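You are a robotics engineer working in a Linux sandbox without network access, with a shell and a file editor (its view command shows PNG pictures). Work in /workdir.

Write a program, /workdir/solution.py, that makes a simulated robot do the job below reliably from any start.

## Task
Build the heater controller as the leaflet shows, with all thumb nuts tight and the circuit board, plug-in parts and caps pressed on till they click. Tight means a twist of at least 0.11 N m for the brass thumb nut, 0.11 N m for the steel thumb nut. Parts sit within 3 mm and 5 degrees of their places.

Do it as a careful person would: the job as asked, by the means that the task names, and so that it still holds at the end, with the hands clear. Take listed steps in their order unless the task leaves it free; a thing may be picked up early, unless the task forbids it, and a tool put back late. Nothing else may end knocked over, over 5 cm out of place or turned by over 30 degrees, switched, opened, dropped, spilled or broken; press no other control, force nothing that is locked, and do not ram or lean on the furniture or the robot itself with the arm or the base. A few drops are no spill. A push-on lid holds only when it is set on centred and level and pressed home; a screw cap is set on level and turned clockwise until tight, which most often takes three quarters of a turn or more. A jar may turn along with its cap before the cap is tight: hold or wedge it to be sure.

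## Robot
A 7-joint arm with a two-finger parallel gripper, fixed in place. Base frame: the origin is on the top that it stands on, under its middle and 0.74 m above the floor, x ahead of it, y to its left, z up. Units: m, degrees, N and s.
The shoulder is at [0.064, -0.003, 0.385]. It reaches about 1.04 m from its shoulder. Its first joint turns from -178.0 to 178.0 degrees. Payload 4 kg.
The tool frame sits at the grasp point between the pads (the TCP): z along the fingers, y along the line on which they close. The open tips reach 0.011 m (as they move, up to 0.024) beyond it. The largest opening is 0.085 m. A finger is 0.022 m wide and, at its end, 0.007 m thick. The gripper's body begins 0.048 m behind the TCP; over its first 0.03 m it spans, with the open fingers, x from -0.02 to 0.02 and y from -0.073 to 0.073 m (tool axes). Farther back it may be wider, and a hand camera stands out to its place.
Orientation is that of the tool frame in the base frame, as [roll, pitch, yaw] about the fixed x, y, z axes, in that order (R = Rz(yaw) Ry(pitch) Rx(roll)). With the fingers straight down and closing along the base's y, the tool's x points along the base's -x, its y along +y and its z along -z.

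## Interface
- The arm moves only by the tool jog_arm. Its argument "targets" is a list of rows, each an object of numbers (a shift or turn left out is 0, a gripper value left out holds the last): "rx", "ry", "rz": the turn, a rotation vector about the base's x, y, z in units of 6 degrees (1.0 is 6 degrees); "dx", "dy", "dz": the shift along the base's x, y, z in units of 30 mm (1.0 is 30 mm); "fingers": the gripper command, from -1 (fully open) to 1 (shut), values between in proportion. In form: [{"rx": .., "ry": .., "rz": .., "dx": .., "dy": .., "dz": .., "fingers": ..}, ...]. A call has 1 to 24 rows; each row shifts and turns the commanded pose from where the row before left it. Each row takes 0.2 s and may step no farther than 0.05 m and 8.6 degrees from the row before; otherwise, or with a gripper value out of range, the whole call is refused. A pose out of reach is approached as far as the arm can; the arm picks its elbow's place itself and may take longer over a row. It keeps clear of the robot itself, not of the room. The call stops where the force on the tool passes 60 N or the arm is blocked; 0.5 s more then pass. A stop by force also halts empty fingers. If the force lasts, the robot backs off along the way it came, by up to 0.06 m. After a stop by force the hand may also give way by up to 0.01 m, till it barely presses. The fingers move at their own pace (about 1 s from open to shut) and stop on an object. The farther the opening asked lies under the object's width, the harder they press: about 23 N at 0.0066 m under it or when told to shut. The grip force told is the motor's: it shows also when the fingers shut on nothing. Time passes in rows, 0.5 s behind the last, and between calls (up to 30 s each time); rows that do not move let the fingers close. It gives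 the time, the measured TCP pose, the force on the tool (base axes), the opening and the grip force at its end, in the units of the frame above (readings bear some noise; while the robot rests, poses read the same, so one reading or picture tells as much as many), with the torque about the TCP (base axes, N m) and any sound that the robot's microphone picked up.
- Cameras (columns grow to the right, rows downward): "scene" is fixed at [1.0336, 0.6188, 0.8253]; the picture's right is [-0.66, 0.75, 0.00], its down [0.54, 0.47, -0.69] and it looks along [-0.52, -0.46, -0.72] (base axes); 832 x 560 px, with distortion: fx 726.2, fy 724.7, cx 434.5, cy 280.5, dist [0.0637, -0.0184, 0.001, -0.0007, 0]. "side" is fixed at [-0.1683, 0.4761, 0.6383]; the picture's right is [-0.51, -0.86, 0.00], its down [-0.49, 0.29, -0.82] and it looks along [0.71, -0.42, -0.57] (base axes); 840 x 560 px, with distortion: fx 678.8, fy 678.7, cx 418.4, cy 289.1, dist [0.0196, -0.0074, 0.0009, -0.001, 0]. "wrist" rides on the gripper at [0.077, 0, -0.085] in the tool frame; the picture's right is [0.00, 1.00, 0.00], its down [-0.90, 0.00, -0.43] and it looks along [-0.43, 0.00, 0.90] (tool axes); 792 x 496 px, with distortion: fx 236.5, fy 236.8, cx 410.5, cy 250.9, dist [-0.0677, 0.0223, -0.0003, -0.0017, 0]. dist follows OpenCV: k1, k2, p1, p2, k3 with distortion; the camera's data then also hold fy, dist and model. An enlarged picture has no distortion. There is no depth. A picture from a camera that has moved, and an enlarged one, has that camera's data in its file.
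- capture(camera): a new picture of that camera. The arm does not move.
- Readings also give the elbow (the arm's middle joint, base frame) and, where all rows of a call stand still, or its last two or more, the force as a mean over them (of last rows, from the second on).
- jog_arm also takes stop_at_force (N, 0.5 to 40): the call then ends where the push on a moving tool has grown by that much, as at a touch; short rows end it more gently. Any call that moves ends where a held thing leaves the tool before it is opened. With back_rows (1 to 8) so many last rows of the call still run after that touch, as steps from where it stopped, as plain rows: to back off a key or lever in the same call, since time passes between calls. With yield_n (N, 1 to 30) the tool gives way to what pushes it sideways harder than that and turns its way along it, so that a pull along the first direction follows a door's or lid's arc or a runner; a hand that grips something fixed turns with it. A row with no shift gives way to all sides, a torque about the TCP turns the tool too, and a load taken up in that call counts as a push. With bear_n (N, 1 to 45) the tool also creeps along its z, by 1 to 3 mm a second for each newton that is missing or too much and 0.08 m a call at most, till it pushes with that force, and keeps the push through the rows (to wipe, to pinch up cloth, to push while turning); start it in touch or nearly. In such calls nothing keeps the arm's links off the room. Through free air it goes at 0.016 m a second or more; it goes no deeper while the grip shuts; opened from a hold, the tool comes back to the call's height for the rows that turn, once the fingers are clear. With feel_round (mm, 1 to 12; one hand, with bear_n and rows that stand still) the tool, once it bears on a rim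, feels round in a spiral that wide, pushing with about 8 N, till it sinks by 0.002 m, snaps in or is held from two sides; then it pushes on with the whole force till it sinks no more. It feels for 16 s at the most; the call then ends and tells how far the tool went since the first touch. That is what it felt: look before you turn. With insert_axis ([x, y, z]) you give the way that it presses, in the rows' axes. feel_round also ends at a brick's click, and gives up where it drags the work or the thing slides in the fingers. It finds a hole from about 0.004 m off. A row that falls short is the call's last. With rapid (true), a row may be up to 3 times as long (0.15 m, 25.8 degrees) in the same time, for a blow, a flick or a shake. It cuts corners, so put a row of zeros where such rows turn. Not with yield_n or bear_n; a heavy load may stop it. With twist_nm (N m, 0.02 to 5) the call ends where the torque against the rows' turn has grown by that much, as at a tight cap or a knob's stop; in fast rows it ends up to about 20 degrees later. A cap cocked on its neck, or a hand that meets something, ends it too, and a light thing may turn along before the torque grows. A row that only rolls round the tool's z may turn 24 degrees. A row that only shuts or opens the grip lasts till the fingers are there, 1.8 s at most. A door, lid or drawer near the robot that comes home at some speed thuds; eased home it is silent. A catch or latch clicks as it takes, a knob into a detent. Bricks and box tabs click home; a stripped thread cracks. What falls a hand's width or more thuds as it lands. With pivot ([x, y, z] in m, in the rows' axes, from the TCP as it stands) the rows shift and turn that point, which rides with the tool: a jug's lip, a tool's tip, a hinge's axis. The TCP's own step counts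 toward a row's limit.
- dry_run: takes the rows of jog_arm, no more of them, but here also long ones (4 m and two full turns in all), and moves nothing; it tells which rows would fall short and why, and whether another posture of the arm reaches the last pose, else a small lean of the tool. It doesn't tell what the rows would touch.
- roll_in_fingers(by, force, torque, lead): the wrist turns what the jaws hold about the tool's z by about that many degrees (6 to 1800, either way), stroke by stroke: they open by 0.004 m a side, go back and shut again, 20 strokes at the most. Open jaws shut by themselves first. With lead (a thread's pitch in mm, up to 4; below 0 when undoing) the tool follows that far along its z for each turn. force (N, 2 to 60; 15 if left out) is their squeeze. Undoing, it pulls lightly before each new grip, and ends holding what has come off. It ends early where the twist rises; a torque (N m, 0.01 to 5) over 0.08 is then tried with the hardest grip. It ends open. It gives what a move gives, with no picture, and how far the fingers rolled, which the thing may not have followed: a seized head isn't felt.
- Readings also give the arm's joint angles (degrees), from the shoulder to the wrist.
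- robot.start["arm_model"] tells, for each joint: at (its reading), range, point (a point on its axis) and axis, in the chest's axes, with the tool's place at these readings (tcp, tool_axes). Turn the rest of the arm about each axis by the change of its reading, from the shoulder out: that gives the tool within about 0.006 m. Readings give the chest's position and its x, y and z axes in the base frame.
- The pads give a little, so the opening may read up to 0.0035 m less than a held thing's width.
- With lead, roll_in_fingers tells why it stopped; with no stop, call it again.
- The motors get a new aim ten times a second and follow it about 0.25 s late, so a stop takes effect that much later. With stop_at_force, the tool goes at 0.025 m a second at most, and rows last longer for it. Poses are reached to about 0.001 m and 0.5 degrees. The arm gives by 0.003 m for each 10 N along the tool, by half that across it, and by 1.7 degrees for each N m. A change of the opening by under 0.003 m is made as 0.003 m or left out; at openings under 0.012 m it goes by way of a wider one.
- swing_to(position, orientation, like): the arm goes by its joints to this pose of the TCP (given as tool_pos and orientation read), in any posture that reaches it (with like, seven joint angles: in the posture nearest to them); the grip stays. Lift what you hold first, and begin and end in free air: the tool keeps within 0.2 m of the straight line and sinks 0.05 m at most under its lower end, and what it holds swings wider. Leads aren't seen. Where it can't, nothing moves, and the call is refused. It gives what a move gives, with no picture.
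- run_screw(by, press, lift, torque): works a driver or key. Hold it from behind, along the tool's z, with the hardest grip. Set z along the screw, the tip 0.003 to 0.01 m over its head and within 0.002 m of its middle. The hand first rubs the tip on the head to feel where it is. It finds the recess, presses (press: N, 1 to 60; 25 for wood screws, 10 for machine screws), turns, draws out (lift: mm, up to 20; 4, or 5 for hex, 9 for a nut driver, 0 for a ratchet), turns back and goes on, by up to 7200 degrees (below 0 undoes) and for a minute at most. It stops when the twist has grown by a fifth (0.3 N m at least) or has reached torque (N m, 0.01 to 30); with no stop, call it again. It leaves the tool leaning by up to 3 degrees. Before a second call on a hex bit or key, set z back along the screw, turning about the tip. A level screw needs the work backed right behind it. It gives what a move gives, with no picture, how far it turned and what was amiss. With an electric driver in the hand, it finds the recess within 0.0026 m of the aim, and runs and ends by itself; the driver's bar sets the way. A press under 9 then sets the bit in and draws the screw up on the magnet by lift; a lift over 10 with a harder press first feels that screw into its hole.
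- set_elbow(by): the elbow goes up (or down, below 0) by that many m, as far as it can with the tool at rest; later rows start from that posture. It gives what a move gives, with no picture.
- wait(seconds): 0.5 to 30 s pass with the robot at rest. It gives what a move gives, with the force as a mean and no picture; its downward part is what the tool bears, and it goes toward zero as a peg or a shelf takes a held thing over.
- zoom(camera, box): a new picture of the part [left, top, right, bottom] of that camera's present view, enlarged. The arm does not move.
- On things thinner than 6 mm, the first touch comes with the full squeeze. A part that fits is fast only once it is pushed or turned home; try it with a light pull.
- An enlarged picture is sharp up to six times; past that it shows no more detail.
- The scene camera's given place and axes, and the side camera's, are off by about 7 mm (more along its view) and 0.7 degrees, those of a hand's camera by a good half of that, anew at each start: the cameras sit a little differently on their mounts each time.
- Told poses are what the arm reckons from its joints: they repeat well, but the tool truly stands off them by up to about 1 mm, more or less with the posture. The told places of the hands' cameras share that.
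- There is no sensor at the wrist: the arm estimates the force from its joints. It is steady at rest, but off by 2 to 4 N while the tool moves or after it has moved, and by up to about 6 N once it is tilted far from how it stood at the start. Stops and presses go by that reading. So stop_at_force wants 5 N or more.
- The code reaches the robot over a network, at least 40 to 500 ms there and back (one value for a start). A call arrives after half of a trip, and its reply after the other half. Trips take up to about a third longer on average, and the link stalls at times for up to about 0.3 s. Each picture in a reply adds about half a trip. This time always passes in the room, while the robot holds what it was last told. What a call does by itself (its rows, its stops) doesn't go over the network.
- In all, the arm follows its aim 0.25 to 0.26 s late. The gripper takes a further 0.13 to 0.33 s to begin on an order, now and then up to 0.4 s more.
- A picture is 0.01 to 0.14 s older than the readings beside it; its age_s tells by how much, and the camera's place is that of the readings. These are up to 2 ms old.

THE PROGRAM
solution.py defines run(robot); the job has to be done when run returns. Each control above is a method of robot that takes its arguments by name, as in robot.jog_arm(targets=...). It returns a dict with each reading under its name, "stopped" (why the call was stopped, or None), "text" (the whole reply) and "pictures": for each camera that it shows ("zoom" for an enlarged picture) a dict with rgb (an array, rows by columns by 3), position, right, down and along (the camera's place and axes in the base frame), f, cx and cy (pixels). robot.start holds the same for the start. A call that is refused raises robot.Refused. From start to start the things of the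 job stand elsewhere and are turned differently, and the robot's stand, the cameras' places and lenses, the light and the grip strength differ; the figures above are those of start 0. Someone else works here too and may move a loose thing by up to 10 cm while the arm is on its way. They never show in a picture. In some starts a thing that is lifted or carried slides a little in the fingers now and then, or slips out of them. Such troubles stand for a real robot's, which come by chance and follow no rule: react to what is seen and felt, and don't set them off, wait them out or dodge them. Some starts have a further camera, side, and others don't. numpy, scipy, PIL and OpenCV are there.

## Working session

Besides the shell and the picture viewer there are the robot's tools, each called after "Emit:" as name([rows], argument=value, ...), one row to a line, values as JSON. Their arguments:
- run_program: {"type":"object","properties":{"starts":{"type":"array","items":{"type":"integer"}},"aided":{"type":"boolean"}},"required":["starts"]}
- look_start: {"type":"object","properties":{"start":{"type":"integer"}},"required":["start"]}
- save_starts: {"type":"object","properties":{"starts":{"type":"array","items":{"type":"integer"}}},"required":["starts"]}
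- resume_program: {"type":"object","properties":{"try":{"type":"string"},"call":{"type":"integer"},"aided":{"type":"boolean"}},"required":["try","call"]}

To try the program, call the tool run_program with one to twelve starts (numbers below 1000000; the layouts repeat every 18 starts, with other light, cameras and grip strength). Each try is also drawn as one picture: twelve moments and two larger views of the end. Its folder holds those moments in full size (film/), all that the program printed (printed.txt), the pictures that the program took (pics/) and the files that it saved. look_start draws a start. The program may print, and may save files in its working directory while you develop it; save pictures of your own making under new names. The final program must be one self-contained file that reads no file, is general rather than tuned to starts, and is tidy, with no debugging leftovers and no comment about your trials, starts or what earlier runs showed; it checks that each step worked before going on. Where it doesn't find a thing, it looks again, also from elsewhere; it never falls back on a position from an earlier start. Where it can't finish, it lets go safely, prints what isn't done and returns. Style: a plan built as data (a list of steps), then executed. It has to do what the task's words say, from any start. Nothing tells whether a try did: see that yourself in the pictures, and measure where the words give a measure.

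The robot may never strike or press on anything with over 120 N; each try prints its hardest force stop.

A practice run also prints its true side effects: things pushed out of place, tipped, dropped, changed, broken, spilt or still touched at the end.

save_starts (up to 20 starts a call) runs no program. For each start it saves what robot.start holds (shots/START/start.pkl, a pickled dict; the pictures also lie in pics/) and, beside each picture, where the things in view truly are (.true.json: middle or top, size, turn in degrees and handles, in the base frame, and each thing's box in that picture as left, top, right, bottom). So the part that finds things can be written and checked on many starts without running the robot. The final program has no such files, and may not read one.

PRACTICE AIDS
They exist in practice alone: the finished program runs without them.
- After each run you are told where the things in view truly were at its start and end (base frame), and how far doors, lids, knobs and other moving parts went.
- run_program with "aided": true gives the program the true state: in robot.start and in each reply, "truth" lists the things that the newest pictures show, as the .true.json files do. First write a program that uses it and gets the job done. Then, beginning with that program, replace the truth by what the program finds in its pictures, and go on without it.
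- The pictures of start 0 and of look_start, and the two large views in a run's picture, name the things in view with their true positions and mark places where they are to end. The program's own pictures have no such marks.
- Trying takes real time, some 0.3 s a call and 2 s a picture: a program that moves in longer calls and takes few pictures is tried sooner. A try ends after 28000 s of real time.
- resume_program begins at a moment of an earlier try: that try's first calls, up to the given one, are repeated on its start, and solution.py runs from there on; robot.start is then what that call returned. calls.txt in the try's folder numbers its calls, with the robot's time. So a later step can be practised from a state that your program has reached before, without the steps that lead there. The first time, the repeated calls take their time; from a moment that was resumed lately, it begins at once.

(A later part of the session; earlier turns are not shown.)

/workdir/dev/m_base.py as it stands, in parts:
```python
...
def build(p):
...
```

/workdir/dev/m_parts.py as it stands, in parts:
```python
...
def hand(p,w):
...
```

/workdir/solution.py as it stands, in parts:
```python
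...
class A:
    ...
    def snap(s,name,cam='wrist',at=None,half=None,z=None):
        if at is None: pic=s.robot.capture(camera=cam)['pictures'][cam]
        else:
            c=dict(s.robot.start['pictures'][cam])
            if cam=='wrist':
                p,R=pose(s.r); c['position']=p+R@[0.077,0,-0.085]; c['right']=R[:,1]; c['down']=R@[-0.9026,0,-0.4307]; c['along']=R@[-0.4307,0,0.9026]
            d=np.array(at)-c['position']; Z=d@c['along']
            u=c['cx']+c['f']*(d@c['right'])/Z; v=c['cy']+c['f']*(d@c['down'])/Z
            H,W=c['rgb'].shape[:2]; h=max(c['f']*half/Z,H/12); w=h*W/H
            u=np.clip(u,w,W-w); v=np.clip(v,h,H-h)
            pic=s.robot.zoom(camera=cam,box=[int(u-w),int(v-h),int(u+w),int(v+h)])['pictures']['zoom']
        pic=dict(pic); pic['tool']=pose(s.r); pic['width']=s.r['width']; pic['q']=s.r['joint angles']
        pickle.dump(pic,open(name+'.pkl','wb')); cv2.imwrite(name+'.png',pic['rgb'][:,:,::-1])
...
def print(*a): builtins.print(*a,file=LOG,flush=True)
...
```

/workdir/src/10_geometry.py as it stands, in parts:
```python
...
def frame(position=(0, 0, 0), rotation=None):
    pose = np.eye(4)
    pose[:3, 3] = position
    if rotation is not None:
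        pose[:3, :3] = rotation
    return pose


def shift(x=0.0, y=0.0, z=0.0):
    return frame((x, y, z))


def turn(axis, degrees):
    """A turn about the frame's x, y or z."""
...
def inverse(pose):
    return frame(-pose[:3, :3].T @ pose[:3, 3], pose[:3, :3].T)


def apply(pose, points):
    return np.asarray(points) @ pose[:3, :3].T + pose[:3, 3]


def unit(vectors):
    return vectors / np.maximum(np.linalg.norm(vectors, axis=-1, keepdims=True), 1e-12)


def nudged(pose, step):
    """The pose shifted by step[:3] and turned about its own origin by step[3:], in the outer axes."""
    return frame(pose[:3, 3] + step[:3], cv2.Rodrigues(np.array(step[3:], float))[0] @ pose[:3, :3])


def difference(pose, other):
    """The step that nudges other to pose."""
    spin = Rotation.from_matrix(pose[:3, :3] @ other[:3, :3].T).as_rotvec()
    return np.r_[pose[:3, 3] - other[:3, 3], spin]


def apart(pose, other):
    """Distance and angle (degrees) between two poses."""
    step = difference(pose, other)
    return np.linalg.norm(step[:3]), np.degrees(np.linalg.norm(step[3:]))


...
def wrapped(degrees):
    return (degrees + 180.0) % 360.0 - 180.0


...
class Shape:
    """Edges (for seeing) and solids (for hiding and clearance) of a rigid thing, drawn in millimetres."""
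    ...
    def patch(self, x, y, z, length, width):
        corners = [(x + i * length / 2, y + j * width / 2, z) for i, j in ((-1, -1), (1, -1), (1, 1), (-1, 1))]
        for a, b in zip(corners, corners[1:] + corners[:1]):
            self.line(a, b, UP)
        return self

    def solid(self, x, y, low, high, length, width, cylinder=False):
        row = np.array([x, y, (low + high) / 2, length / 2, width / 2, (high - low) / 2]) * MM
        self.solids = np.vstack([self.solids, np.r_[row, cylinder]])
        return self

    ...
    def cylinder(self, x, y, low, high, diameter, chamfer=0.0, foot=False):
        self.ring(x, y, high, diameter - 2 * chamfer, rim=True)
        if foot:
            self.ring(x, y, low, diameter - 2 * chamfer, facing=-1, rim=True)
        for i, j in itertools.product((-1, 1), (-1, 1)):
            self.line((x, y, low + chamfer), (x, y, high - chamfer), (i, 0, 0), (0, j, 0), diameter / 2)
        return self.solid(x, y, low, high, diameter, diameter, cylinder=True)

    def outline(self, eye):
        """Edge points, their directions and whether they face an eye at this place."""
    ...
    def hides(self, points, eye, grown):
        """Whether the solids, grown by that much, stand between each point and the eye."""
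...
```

View /workdir/dev/t.png

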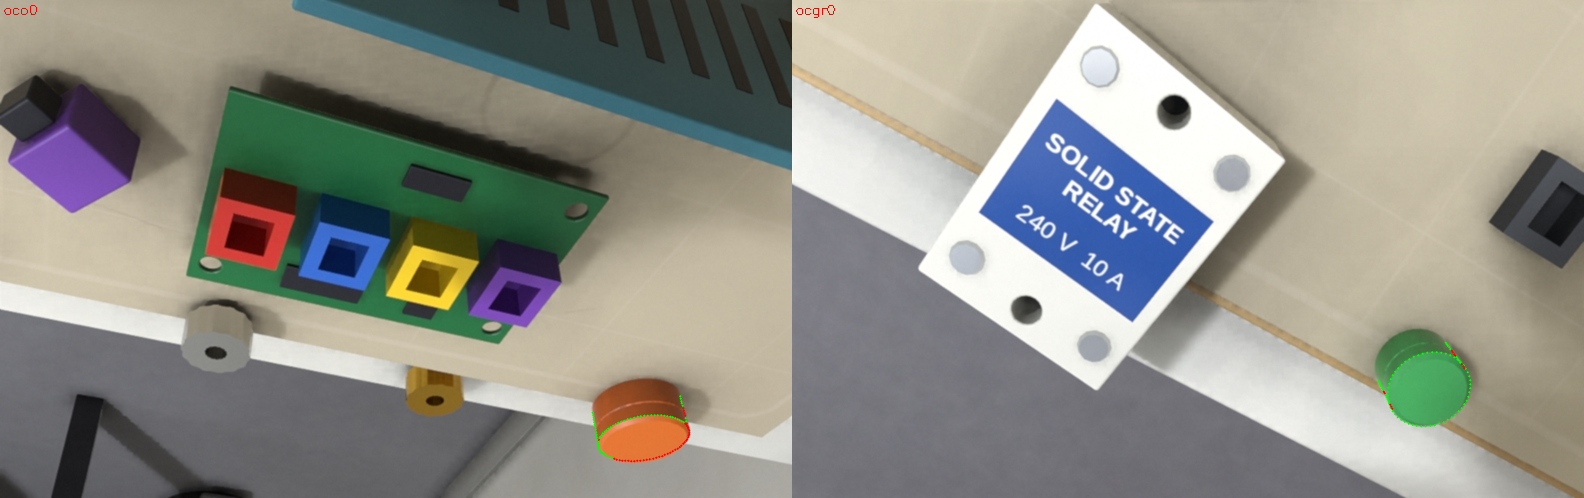

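```bash
cd /workdir
cat > src/20_models.py <<'EOF'


# ----------------------------------------------------------------------------------------- the kit
# A part's frame has its origin under its middle and z up, as the part sits in the finished controller.
# The chassis' frame lies on its plate: x towards the relay's end, y towards the front.

POST_TOP, STUD_TOP, LID_STUD_TOP, SHAFT_TOP, STANDOFF_TOP, PEG_TOP = 50.4, 41.4, 61.3, 63.7, 8.3, 16.3
STUDS = [(50, 24), (50, -24)]
LID_STUDS = [(89, 59), (-89, -59)]
SHAFTS = {"orange": (-56, 34), "green": (-12, 34)}
BOARD_MIDDLE = (-30, -20)
BOARD_HOLES = [(-37, -22), (-37, 22), (37, 22)]
SOCKETS = {"red": 31.5, "blue": 10.5, "yellow": -10.5, "purple": -31.5}
MAT_TOP, MAT_THICKNESS = -6.3, 11.4
MAT_LOW, MAT_HIGH = (-357, -310), (358, 198)
TABLE_HIGH = (428, 225)


def chassis_shape():
    shape = Shape(3.0).patch(0, 0, 0, 189, 128.6).solid(0, 0, MAT_TOP, 0, 190, 130)
    profile = [(0, 0), (15.83, 0), (15.83, 2.97), (10.9, 2.97), (10.9, 6.81), (15.83, 6.81), (15.83, 15.83),
               (6.81, 15.83), (6.81, 10.9), (2.97, 10.9), (2.97, 15.83), (0, 15.83)]
    for i, j in itertools.product((-1, 1), (-1, 1)):
        top = [np.array([i * (94.93 - u), j * (64.93 - v), POST_TOP]) for u, v in profile]
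        walls = [unit(np.cross(b - a, UP)) * i * j for a, b in zip(top, top[1:] + top[:1])]
        for k, corner in enumerate(top):
            shape.line(corner, top[(k + 1) % len(top)], UP, walls[k])
            if k not in (3, 4, 8, 9):
                shape.line(corner - POST_TOP * UP, corner, walls[k], walls[k - 1])
        shape.solid(i * 87, j * 57, 0, POST_TOP, 15.9, 15.9)
        shape.cylinder(BOARD_MIDDLE[0] + 37 * i, BOARD_MIDDLE[1] + 22 * j, 0, STANDOFF_TOP, 9)
    for x, y in BOARD_HOLES:
        shape.solid(BOARD_MIDDLE[0] + x, BOARD_MIDDLE[1] + y, STANDOFF_TOP, PEG_TOP, 4, 4, cylinder=True)
    for x, y in LID_STUDS:
        shape.solid(x, y, POST_TOP, LID_STUD_TOP, 4.6, 4.6, cylinder=True)
    for x, y in STUDS:
        shape.cylinder(x, y, 0, STUD_TOP, 4.46, chamfer=0.86)
    for x, y in SHAFTS.values():
        shape.box(x, y, 0, 26.7, 17.87, 17.87, rounding=1.05, foot=False)
        shape.cylinder(x, y, 26.7, SHAFT_TOP, 5.94, chamfer=1.0)
    return shape


def heat_sink_shape():
    shape = Shape(2.0).box(0, 0, 0, 12, 47.7, 79.7, foot=False)
    for k in (-1, 1):
        shape.ring(0, 24 * k, 12, 6.3).line((-20, 39.85 * k, 8), (20, 39.85 * k, 8), (0, k, 0))
        shape.line((23.85 * k, -39.85, 0), (23.85 * k, 39.85, 0), (k, 0, 0))
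    return shape


def relay_shape():
    shape = Shape(2.0).box(0, 0, 0, 20.2, 42.8, 59.8).patch(0, 0, 20.2, 35.9, 25.9)
    for k in (-1, 1):
        shape.ring(0, 24 * k, 20.2, 6.0).ring(15 * k, 22, 20.4, 6.9).ring(15 * k, -22, 20.4, 6.9)
    return shape


def board_shape():
    shape = Shape(2.0).box(0, 0, 0, 1.6, 83.9, 55.8, foot=False)
    for x, y in BOARD_HOLES:
        shape.ring(x, y, 1.6, 5.0)
    for x in SOCKETS.values():
        shape.box(x, 0, 1.6, 10.95, 15.75, 17.75, foot=False).patch(x, 0, 10.95, 8.6, 10.6)
    return shape


def plug_shape():
    return Shape(1.2).box(0, 0, 7, 23.9, 13.9, 17.9, rounding=0.8).box(0, 0, 0, 9, 7.9, 9.9, rounding=0.8)


def nut_shape():
    return Shape(1.2).cylinder(0, 0, 0, 12, 18.2, foot=True).ring(0, 0, 12, 5.6).ring(0, 0, 0, 5.6, facing=-1)


def cap_shape(diameter, height):
    return Shape(1.2).cylinder(0, 0, 0, height, diameter, chamfer=0.5, foot=True).ring(0, 0, 0, 6.8, facing=-1)


def panel_shape(length):
    return Shape(3.0).box(0, 0, 0, 49.5, length, 2.85)


def lid_shape():
    shape = Shape(3.0).box(0, 0, 0, 2.5, 194.1, 133.9, foot=False)
    for x, y in LID_STUDS:
        shape.ring(x, y, 2.5, 6.35)
    for x, y in SHAFTS.values():
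        shape.ring(x, y, 2.5, 8.3)
    return shape.box(7, -8, 2.5, 17.2, 54, 29.2, rounding=1.9, foot=False).patch(7, -8, 17.2, 46, 21.9)


def bench_shape():
    """The mat and the table, in the chassis' frame."""
    low, high, table = np.array(MAT_LOW), np.array(MAT_HIGH), MAT_TOP - MAT_THICKNESS
    shape = Shape(3.0).solid(*(low + high) / 2, table, MAT_TOP, *(high - low))
    return shape.solid(*(np.array(TABLE_HIGH) - 750), table - 30, table, 1500, 1500)


def leaflet_shape():
    return Shape(3.0).solid(0, -4, -5, 308, 430, 12)


def holders_shape():
    shape = Shape(3.0)
    for k in range(4):
        shape.solid(11.5 + 46.7 * k, 145, MAT_TOP, MAT_TOP + 9, 17, 20)
    return shape


def feet_shape(length):
    """The wooden feet in which a panel stands."""
    shape = Shape(3.0)
    for i, j in itertools.product((-1, 1), (-1, 1)):
        shape.solid(i * (length / 2 - 7.7), j * 5.6, 0, 14, 14, 7)
    return shape


LEAFLET_PLACE = shift(2 * MM, -122 * MM, -5 * MM) @ turn("x", 27.5)


# ---------------------------------------------------------------------------------------- the hand

OPEN = 0.085
MOUNT = shift(0.0768, 0, -0.0847) @ turn("y", -25.5) @ turn("z", 90)


def tip_reach(opening):
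    """How far the finger tips lie beyond the TCP; they swing forward on their links as they close."""
    return np.sqrt(0.0575 ** 2 - (opening / 2 - 0.0057) ** 2) - 0.0335


def hand_shape(opening):
    """What the hand camera sees of the hand."""
    shape, tip, gap = Shape(2.0), tip_reach(opening) / MM, opening / 2 / MM
    for k in (-1, 1):
        for x, y in ((11, 6.66), (11, 1.57), (-10.7, 0)):
            shape.line((x, k * (gap + y), tip - 36), (x, k * (gap + y), tip - 8), (1, 0, 0))
        shape.line((-4, k * gap, tip), (4, k * gap, tip), (1, 0, 0))
        shape.line((11, k * (gap + 1.57), tip - 37.15), (11, k * (gap + 6.66), tip - 37.15), (1, 0, 0))
        shape.solid(0, k * (gap + 3.33), tip - 37.2, tip, 21.7, 6.66)
        shape.solid(0, k * (gap + 11), tip - 50, tip - 6, 15, 10)
        for part in (0, 0.33, 0.66, 1):
            y, z = (1 - part) * (gap + 9) + part * 13, (1 - part) * (tip - 46) - part * 72
            shape.solid(0, k * y, z - 9, z + 9, 37, 16)
            shape.solid(0, k * (gap + 25 + part * (60 - gap - 25)), z - 12, z + 6, 28, 20)
    return shape.solid(0, 0, -150, -55, 40, 70).solid(0, 0, -150, -70, 75, 85)


def lattice(*axes):
    return np.array(list(itertools.product(*axes)), float)


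def hand_balls(opening):
    """The hand as balls (x, y, z, radius) in the tool's frame, for clearance."""
    tip, gap = tip_reach(opening) / MM, opening / 2 / MM
    finger = [lattice((-10, -5, 0, 5, 10), (gap + 1, gap + 6), tip - np.array([1, 6, 13, 21, 29, 36]), [1]),
              lattice((-4, 4), [gap + 10], tip - np.array([10, 18, 26, 34]), [5])]
    for part in (0, 0.33, 0.66, 1):
        y, z = (1 - part) * (gap + 9) + part * 13, (1 - part) * (tip - 45) - part * 75
        finger.append(lattice((-11, 0, 11), [y], [z], [9]))
        y, z = (1 - part) * (gap + 25) + part * (53 + 0.3 * gap), (1 - part) * (tip - 51) + part * (tip - 92)
        finger.append(lattice((-7, 7), [y], [z], [8]))
    finger = np.vstack(finger)
    body = [lattice([0], (-20, 0, 20), [-75], [22]), lattice([0], [0], (-105, -135, -170, -215, -260), [46]),
            lattice([-50], (-14, 14), (-88, -110), [16]), lattice([84], [0], [-97], [21]),
            lattice([58], [0], [-115], [16]), lattice([68], (-34, 0, 34), [-155], [20])]
    return np.vstack([finger, finger * (1, -1, 1, 1)] + body) * MM


def stand_shape():
    """The robot's own stand, mast and column, in the base frame."""
    shape = Shape(3.0).solid(20, 46, 66, 106, 206, 352).solid(0, 0, 0, 66, 196, 196, cylinder=True)
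    return shape.solid(-44, 174, 100, 1200, 80, 80, cylinder=True).solid(60, 0, 100, 330, 110, 110, cylinder=True)
EOF
cat > src/30_vision.py <<'EOF'


# ------------------------------------------------------------------------------------------ seeing

@dataclass(eq=False)
class Body:
    """A shape at a place: in the base frame, or in the tool's frame while it is held."""
    shape: Shape
    pose: np.ndarray
    held: bool = False

    def placed(self, view):
        return view.tool @ self.pose if self.held else self.pose


class View:
    """A picture without distortion, with its camera and the hand's state when it was taken."""
    WAYS = 8

    def __init__(self, picture, mount=None, opening=OPEN):
        axes = np.column_stack([picture["right"], picture["down"], picture["along"]])
        self.camera = frame(picture["position"], Rotation.from_matrix(axes).as_matrix())
        self.f, self.centre = float(picture["f"]), np.array([picture["cx"], picture["cy"]])
        self.rgb = np.ascontiguousarray(picture["rgb"])
        if picture.get("dist") is not None:
            lens = np.array([[self.f, 0, picture["cx"]], [0, picture.get("fy", self.f), picture["cy"]], [0, 0, 1]])
            ideal = np.array([[self.f, 0, picture["cx"]], [0, self.f, picture["cy"]], [0, 0, 1]])
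            self.rgb = cv2.undistort(self.rgb, lens, np.array(picture["dist"], float), None, ideal)
        self.size = np.array(self.rgb.shape[1::-1])
        self.image = cv2.GaussianBlur(np.sqrt(self.rgb.astype(np.float32) + 8) * 22, (0, 0), 0.9)
        self.tool = self.hand = None
        self._evidence = {}
        if mount is not None:
            self.tool, self.hand = self.camera @ inverse(MOUNT), Body(hand_shape(opening), np.eye(4), held=True)
            self.camera = self.tool @ mount

    @property
    def eye(self):
        return self.camera[:3, 3]

    def project(self, points):
        local = (points - self.eye) @ self.camera[:3, :3]
        return self.f * local[..., :2] / np.maximum(local[..., 2:], 1e-3) + self.centre

    def inside(self, pixels, border=4):
        return np.all((pixels > border) & (pixels < self.size - 1 - border), axis=-1)

    def ray(self, pixels):
        flat = (np.asarray(pixels, float) - self.centre) / self.f
        return np.concatenate([flat, np.ones_like(flat[..., :1])], axis=-1) @ self.camera[:3, :3].T

    def at_height(self, pixels, height):
        ray = self.ray(pixels)
        return self.eye + ray * (height - self.eye[2]) / np.minimum(ray[..., 2:], -1e-3)

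    def scale(self, point):
        """Pixels to the metre at that point."""
        return self.f / max((point - self.eye) @ self.camera[:3, 2], 0.02)

    def sample(self, image, pixels):
        pixels = pixels.astype(np.float32)
        return cv2.remap(image, pixels[..., 0], pixels[..., 1], cv2.INTER_LINEAR, borderMode=cv2.BORDER_REPLICATE)

    def unhidden(self, points, others):
        clear = np.ones(len(points), bool)
        for other, grown in others:
            back = inverse(other.placed(self))
            clear[clear] = ~other.shape.hides(apply(back, points[clear]), apply(back, self.eye), grown)
        return clear

    def edges(self, body, others=(), stride=1):
        """A body's visible edge points, their pixels and their normals in the picture."""
        pose = body.placed(self)
        points, directions, facing = body.shape.outline(apply(inverse(pose), self.eye))
        points, directions = apply(pose, points[facing][::stride]), directions[facing][::stride] @ pose[:3, :3].T
        pixels = self.project(points)
        tangents = self.project(points + MM * directions) - pixels
        keep = self.inside(pixels) & (np.linalg.norm(tangents, axis=1) > 0.25 * MM * self.scale(pose[:3, 3]))
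        if body is not self.hand:
            screens = [(body, -0.3 * MM)] + [(other, -0.1 * MM) for other in others if other is not body]
            screens += [(self.hand, (0.25 if body.held else 1.2) * MM)] if self.hand else []
            keep[keep] = self.unhidden(points[keep], screens)
        return points[keep], pixels[keep], unit(tangents[keep])[:, ::-1] * (-1, 1)

    def nearest_edges(self, pixels, normals, reach):
        """How far along each normal the picture has an edge, and whether it has one."""
        offsets = np.arange(-reach - 2, reach + 3, dtype=float)
        lines = pixels[:, None] + offsets[:, None] * normals[:, None]
        sideways = 1.5 * normals[:, None, ::-1] * (-1, 1)
        left, middle, right = (self.sample(self.image, lines + k * sideways) for k in (-1, 0, 1))
        profile = (left + middle + right) / 3
        strength = np.linalg.norm(profile[:, 2:] - profile[:, :-2], axis=2) / 2
        askew = np.linalg.norm(right - left, axis=2)[:, 2:-2] / 3
        before, here, after = strength[:, :-2], strength[:, 1:-1], strength[:, 2:]
        peak = (here > before) & (here >= after) & (here > 2.2) & (here > 1.3 * askew)
        offsets = offsets[2:-2] + 0.5 * (before - after) / np.where(peak, before - 2 * here + after, -1e3)
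        merit = np.where(peak, np.sqrt(here) * np.exp(-2 * (offsets / reach) ** 2), 0)
        best = np.arange(len(pixels)), merit.argmax(1)
        return offsets[best], merit[best] > 0

    def evidence(self, slack):
        """For each way that an edge may run, how well one shows within slack pixels of each pixel."""
        if slack not in self._evidence:
            dx, dy = (cv2.Sobel(self.image, cv2.CV_32F, *order, scale=1 / 8) for order in ((1, 0), (0, 1)))
            xx, yy, xy = (dx * dx).sum(2), (dy * dy).sum(2), (dx * dy).sum(2)
            disc = cv2.getStructuringElement(cv2.MORPH_ELLIPSE, (2 * (slack // 2) + 1,) * 2)
            maps = []
            for angle in np.arange(self.WAYS) * np.pi / self.WAYS:
                c, s = float(np.cos(angle)), float(np.sin(angle))
                across = np.maximum(c * c * xx + 2 * c * s * xy + s * s * yy, 0)
                strength = np.sqrt(across) - 1.7 * np.sqrt(np.maximum(xx + yy - across, 0))
                level = cv2.dilate(np.clip((strength - 1.2) / 4, 0, 1), disc)
                maps.append(cv2.GaussianBlur(level, (0, 0), max(0.5, slack / 3)))
            self._evidence[slack] = np.array(maps, np.float16)
        return self._evidence[slack]


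def spread(sideways, upward, tilt, twist):
    """How far a pose may be off (mm, mm, degrees, degrees), as a sigma for each of its six ways."""
    return np.r_[np.array([sideways, sideways, upward]) * MM, np.radians([tilt, tilt, twist])]


def search(views, shape, poses, shifts, slack, others=(), held=False, points=110):
    """Tries each pose at each shift. Gives (score, pose) with each pose's best shift, the best first."""
    results = []
    for pose in poses:
        total, count = np.zeros(len(shifts)), 0
        for view in views:
            body = Body(shape, pose, held)
            places, _, normals = view.edges(body, others, stride=max(1, len(shape.edges) // (2 * points)))
            pixels = view.project(places + (shifts @ view.tool[:3, :3].T if held else shifts)[:, None])
            ways = np.round(np.arctan2(normals[:, 1], normals[:, 0]) * View.WAYS / np.pi).astype(int) % View.WAYS
            u, v = np.moveaxis(np.clip(np.round(pixels), 0, view.size - 1).astype(int), -1, 0)
            maps = view.evidence(int(np.clip(2 * round(slack * view.scale(body.placed(view)[:3, 3]) / 2), 2, 12)))
            total += (maps[ways, v, u] * view.inside(pixels, 1)).sum(1, dtype=float)
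            count += len(places)
        results.append((total.max() / (count + 12 * len(views)), shift(*shifts[total.argmax()]) @ pose))
    return sorted(results, key=lambda result: -result[0])


def grid(radius, step, heights=(0.0,)):
    line = np.arange(-round(radius / step), round(radius / step) + 1) * step
    return lattice(line, line, heights)


def edge_equations(view, body, others, reach):
    """Each seen edge point's miss in pixels, and its gradient against a shift of the point."""
    points, pixels, normals = view.edges(body, others)
    if not len(points):
        return points, points, np.zeros(0), 0
    offsets, found = view.nearest_edges(pixels, normals, reach)
    local = (points - view.eye) @ view.camera[:3, :3]
    slope = np.column_stack([normals, -np.sum(normals * local[:, :2], 1) / local[:, 2]]) * view.f / local[:, 2:]
    return points[found], (slope @ view.camera[:3, :3].T)[found], offsets[found], len(points)


def lever(points, gradients, pose, outer):
    """Gradients against a nudge of pose, whose outer frame stands at outer."""
    return np.hstack([gradients @ outer[:3, :3], np.cross(points - (outer @ pose)[:3, 3], gradients) @ outer[:3, :3]])


def solve(rows, misses, drift, sigma, width):
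    """A robust least-squares step that also pulls back towards the first guess."""
    step, prior = np.zeros(len(sigma)), 1.5 ** 2 / sigma ** 2
    for _ in range(5):
        weights = 1 / (1 + ((misses - rows @ step) / width) ** 2)
        step = np.linalg.solve(rows.T @ (rows * weights[:, None]) + np.diag(prior),
                               rows.T @ (weights * misses) - prior * drift)
    return step


def match(views, body, others=()):
    """The share of a body's visible edge points that have an edge under them, and how many are visible."""
    hits = total = 0
    for view in views:
        _, _, misses, count = edge_equations(view, body, others, 3)
        allowed = np.clip(0.3 * MM * view.scale(body.placed(view)[:3, 3]), 1.0, 2.5)
        hits, total = hits + np.sum(np.abs(misses) < allowed), total + count
    return hits / (total + 8), total


def fit(views, body, sigma, others=(), reaches=(10, 8, 6, 4, 3, 3), anchor=None):
    """Moves the body's pose onto the edges in the pictures and tells how well it matches."""
    anchor = body.pose if anchor is None else anchor
    for reach in reaches:
        rows, misses = [], []
        for view in views:
            points, gradients, miss, _ = edge_equations(view, body, others, reach)
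            rows.append(lever(points, gradients, body.pose, view.tool if body.held else np.eye(4)))
            misses.append(miss)
        step = solve(np.vstack(rows), np.concatenate(misses), difference(body.pose, anchor), sigma, reach / 4)
        body.pose = nudged(body.pose, step)
    return match(views, body, others)[0]


def calibrate(views, finger_views, chassis, mount, reaches):
    """Finds how the hand camera really sits, from views of the chassis and of the finger pads."""
    anchor = chassis.pose
    sigma = np.r_[spread(5, 5, 1, 1), spread(20, 3, 0.15, 5), np.tile(spread(0.05, 0.05, 0.01, 0.01), len(views))]
    slips = np.zeros((len(views), 6))
    for reach in reaches:
        rows, misses = [], []
        for index, view in enumerate(views + finger_views):
            on_chassis = index < len(views)
            view.camera = (nudged(view.tool, slips[index]) if on_chassis else view.tool) @ mount
            points, gradients, miss, _ = edge_equations(view, chassis if on_chassis else view.hand, (), reach)
            row = np.zeros((len(miss), len(sigma)))
            row[:, :6] = -lever(points, gradients, mount, view.tool)
            if on_chassis:
                row[:, 6:12] = lever(points, gradients, chassis.pose, np.eye(4))
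                row[:, 12 + 6 * index:18 + 6 * index] = -lever(points, gradients, view.tool, np.eye(4))
            rows.append(row)
            misses.append(miss)
        drift = np.r_[difference(mount, MOUNT), difference(chassis.pose, anchor), slips.ravel()]
        step = solve(np.vstack(rows), np.concatenate(misses), drift, sigma, reach / 4)
        mount, chassis.pose = nudged(mount, step[:6]), nudged(chassis.pose, step[6:12])
        slips += step[12:].reshape(-1, 6)
    for view in views + finger_views:
        view.camera = view.tool @ mount
    return mount


def find_chassis(view):
    """Looks for a grey plate on the yellowish mat, then tests the chassis' edges there: (score, pose)."""
    cell, height, shape = 5 * MM, (MAT_THICKNESS - MAT_TOP) * MM, chassis_shape()
    xs, ys = np.arange(-0.3, 1.1, cell), np.arange(-1.0, 1.0, cell)
    pixels = view.project(np.dstack(np.meshgrid(xs, ys) + (np.full((len(ys), len(xs)), height),)))
    logs = np.log(view.sample(view.rgb, pixels).astype(np.float32) + 10)
    yellowness = np.clip((logs[..., 0] + logs[..., 1]) / 2 - logs[..., 2], -0.2, 0.45)
    x, y = np.meshgrid(*[np.arange(-30, 31) * cell] * 2)
    guesses = []
    for yaw in range(0, 180, 5):
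        c, s = np.cos(np.radians(yaw)), np.sin(np.radians(yaw))
        outside = np.maximum(np.abs(c * x + s * y) - 0.095, np.abs(c * y - s * x) - 0.065)
        plate, ring = outside < 0, (outside > 0) & (outside < 0.03)
        response = cv2.filter2D(yellowness, -1, ring / ring.sum() - plate / plate.sum()) * view.inside(pixels, 30)
        for _ in range(3):
            row, column = np.unravel_index(response.argmax(), response.shape)
            guesses.append((response[row, column], xs[column], ys[row], yaw))
            response[max(row - 20, 0):row + 20, max(column - 20, 0):column + 20] = 0
    poses = [shift(x, y, height) @ turn("z", yaw + flip) for _, x, y, yaw in sorted(guesses)[-30:] for flip in (0, 180)]
    results = []
    for _, pose in search([view], shape, poses, grid(0.015, 0.003), 0.004, points=200)[:6]:
        body = Body(shape, pose)
        results.append((fit([view], body, spread(10, 8, 0.7, 4), reaches=(5, 4, 3, 3)), body.pose))
    return max(results, key=lambda result: result[0])
EOF
cat > dev/lib.py <<'EOF'
import glob, pickle, sys, json, time
for f in sorted(glob.glob('/workdir/src/*.py')): exec(compile(open(f).read(),f,'exec'))
def _truth(s):
    out=[]
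    for c in ('scene','side','wrist'):
        try: T=json.load(open(f'/workdir/shots/{s}/pics/000_{c}.true.json'))['things']
        except FileNotFoundError: continue
        for t in T:
            if not any(t['name']==o['name'] and t['centre']==o['centre'] for o in out): out.append(t)
    return out
def matpose(s):
    lid=[t for t in _truth(s) if 'lid' in t['name']][0]; a=round(wrapped(lid['yaw']-180)/45)*45
    return shift(*lid['centre'][:2])@turn('z',a)@shift(-0.76,0.045)
def true_chassis(s): return matpose(s)@shift(0.522,-0.010,0.0177)
def start(s): return pickle.load(open(f'/workdir/shots/{s}/start.pkl','rb'))
def overlay(view,bodies,others=(),k=1):
    im=cv2.resize(view.rgb[:,:,::-1],None,fx=k,fy=k)
    for b in bodies:
        p,uv,n=view.edges(b,others)
        if not len(p): continue
        d,g=view.nearest_edges(uv,n,3)
        for (a,c),e,gg in zip(uv,d,g): cv2.circle(im,(int(round(k*(a+.5)-.5)),int(round(k*(c+.5)-.5))),1,(0,255,0) if gg and abs(e)<1.2 else (0,0,255),-1)
    return im
EOF
cat > dev/t_chassis.py <<'EOF'
exec(open('/workdir/dev/lib.py').read())
for s in map(int,sys.argv[1:] or range(18)):
    d=start(s); o=[]
    for cam in ('scene','side','wrist'):
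        if cam not in d['pictures']: continue
        t=time.time(); v=View(d['pictures'][cam],MOUNT if cam=='wrist' else None); sc,p=find_chassis(v); e=apart(p,true_chassis(s))
        o.append(f'{cam} {sc:.2f} {e[0]*1e3:.0f}mm {e[1]:.1f}deg {time.time()-t:.1f}s')
    print(s,' | '.join(o))
ims=[]
for n in ('g-45_scene','g125_scene','g35_scene','g-90_side'):
    c=pickle.load(open(f'runs/004_start0/{n}.pkl','rb')); v=View(c); T=frame(*c['tool']); B=hand_balls(0.085); P=apply(T,B[:,:3]); im=v.rgb[:,:,::-1].copy()
    for p,u,r in zip(P,v.project(P),B[:,3]): cv2.circle(im,tuple(np.round(u).astype(int).tolist()),int(r*v.scale(p)),(0,255,255),1)
    ims.append(im[:560,180:700])
cv2.imwrite('dev/t.png',np.hstack(ims[:3]))
EOF
python3 dev/t_chassis.py
```

```text
0 scene 0.72 10mm 0.7deg 1.2s | side 0.28 650mm 89.2deg 1.1s | wrist 0.71 5mm 1.1deg 1.2s
1 scene 0.75 11mm 0.8deg 1.1s | side 0.71 8mm 0.7deg 1.2s | wrist 0.63 2mm 0.1deg 1.2s
2 scene 0.72 18mm 0.8deg 1.4s | side 0.22 703mm 179.8deg 1.0s | wrist 0.67 10mm 0.9deg 1.4s
3 scene 0.21 589mm 8.1deg 1.0s | side 0.72 14mm 0.6deg 0.9s | wrist 0.73 6mm 1.0deg 1.2s
4 scene 0.27 584mm 90.2deg 1.0s | side 0.68 6mm 0.4deg 1.2s | wrist 0.71 5mm 0.2deg 1.5s
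5 scene 0.75 12mm 0.6deg 1.3s | side 0.26 648mm 108.1deg 1.0s | wrist 0.71 7mm 0.8deg 1.2s
6 scene 0.72 12mm 1.0deg 1.2s | side 0.29 676mm 161.3deg 1.1s | wrist 0.62 2mm 0.4deg 1.4s
7 scene 0.74 13mm 0.2deg 1.1s | side 0.29 658mm 25.5deg 1.1s | wrist 0.71 7mm 0.6deg 1.2s
8 scene 0.30 637mm 90.0deg 1.1s | side 0.67 10mm 0.2deg 1.2s | wrist 0.52 608mm 2.1deg 1.1s
9 scene 0.22 547mm 90.1deg 1.1s | side 0.72 15mm 0.2deg 0.9s | wrist 0.71 6mm 0.1deg 1.3s
10 scene 0.71 3mm 0.7deg 1.2s | side 0.27 564mm 178.8deg 1.1s | wrist 0.77 6mm 0.8deg 1.5s
11 scene 0.31 906mm 35.7deg 1.0s | side 0.72 20mm 0.7deg 1.2s | wrist 0.68 6mm 0.7deg 1.2s
12 scene 0.70 9mm 0.9deg 1.0s | side 0.23 627mm 90.0deg 1.0s | wrist 0.59 2mm 0.6deg 1.2s
13 scene 0.73 7mm 0.8deg 1.5s | side 0.69 17mm 0.8deg 0.9s | wrist 0.61 557mm 88.3deg 1.2s
14 scene 0.78 15mm 0.2deg 0.8s | side 0.72 6mm 0.6deg 1.0s | wrist 0.77 3mm 0.4deg 1.5s
15 scene 0.24 653mm 102.1deg 1.1s | side 0.70 14mm 0.6deg 1.3s | wrist 0.76 4mm 0.6deg 1.2s
16 scene 0.74 9mm 0.7deg 1.0s | side 0.75 8mm 0.6deg 1.1s | wrist 0.73 5mm 0.9deg 1.2s
17 scene 0.72 10mm 1.0deg 1.2s | side 0.75 9mm 0.7deg 1.1s | wrist 0.74 3mm 0.5deg 1.4s
```

View /workdir/dev/t.png

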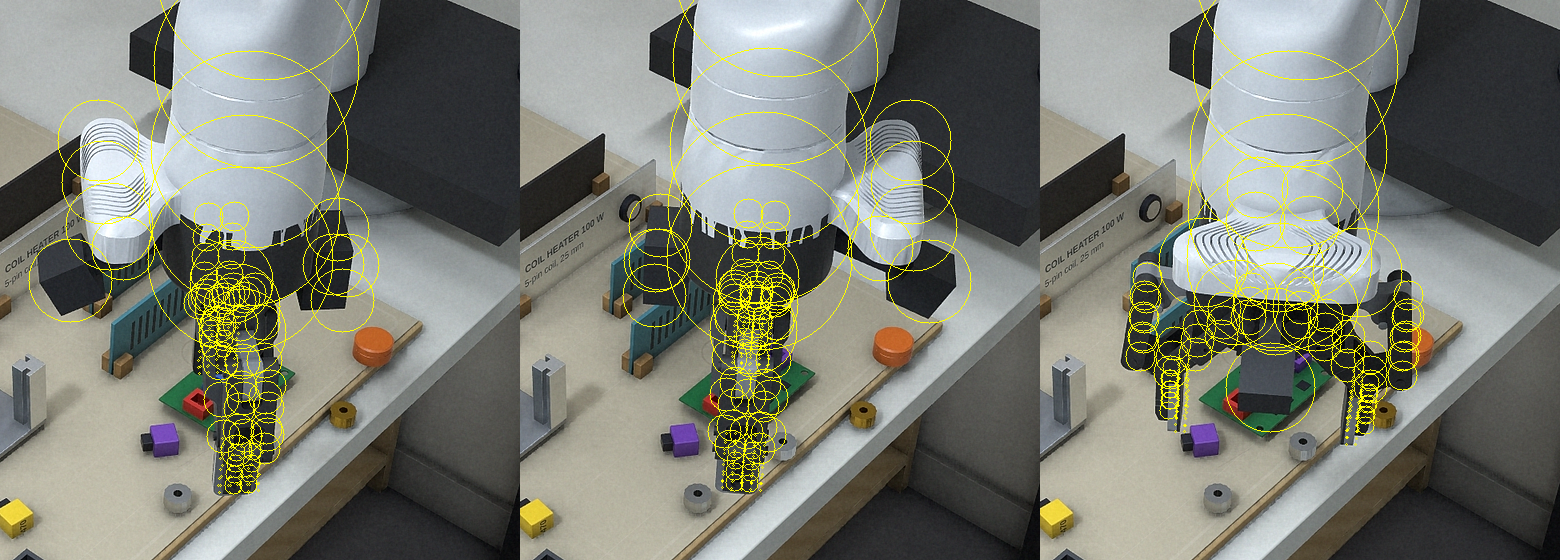

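```bash
cd /workdir; ls; ls src dev runs; wc -l src/* dev/*.py
```

```text
dev
pics
runs
shots
solution.py
src
start0
dev:
base.py
base_par.pkl
base_par2.pkl
grid.py
kin.py
lib.py
m0.png
m12.png
m6.png
m_base.py
m_base2.py
m_parts.py
m_small.py
meas.py
mont.py
ob0.png
ob1.png
ob10.png
ob2.png
ob3.png
ob4.png
ob5.png
ob6.png
ob7.png
ob8.png
ob9.png
ocgr0.png
ocgr1.png
ocgr2.png
ocgr3.png
ocgr4.png
ocgr5.png
ocn0.png
ocn1.png
ocn2.png
ocn3.png
ocn4.png
ocn5.png
oco0.png
oco1.png
oco2.png
oco3.png
oco4.png
of0.png
of1.png
of18_0.png
of2.png
of3.png
of40_0.png
of60_0.png
of85_0.png
og0.png
og1.png
og2.png
og3.png
og4.png
og5.png
oh0.png
oh1.png
oh2.png
ol0.png
ol1.png
ol2.png
ol3.png
op0.png
op1.png
op2.png
op3.png
oq0.png
oq1.png
oq2.png
oq3.png
oq4.png
or0.png
or1.png
or2.png
os0.png
os1.png
os2.png
t.png
t2.png
t_chassis.py
tri.py
tri2.py
truth.py

runs:
002_start0
003_start0
004_start0
005_start0

src:
10_geometry.py
20_models.py
30_vision.py
  177 src/10_geometry.py
  174 src/20_models.py
  246 src/30_vision.py
   45 dev/base.py
    9 dev/grid.py
   65 dev/kin.py
   23 dev/lib.py
   37 dev/m_base.py
   11 dev/m_base2.py
   75 dev/m_parts.py
   41 dev/m_small.py
   88 dev/meas.py
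   13 dev/mont.py
   14 dev/t_chassis.py
   29 dev/tri.py
   32 dev/tri2.py
   25 dev/truth.py
 1104 total
```

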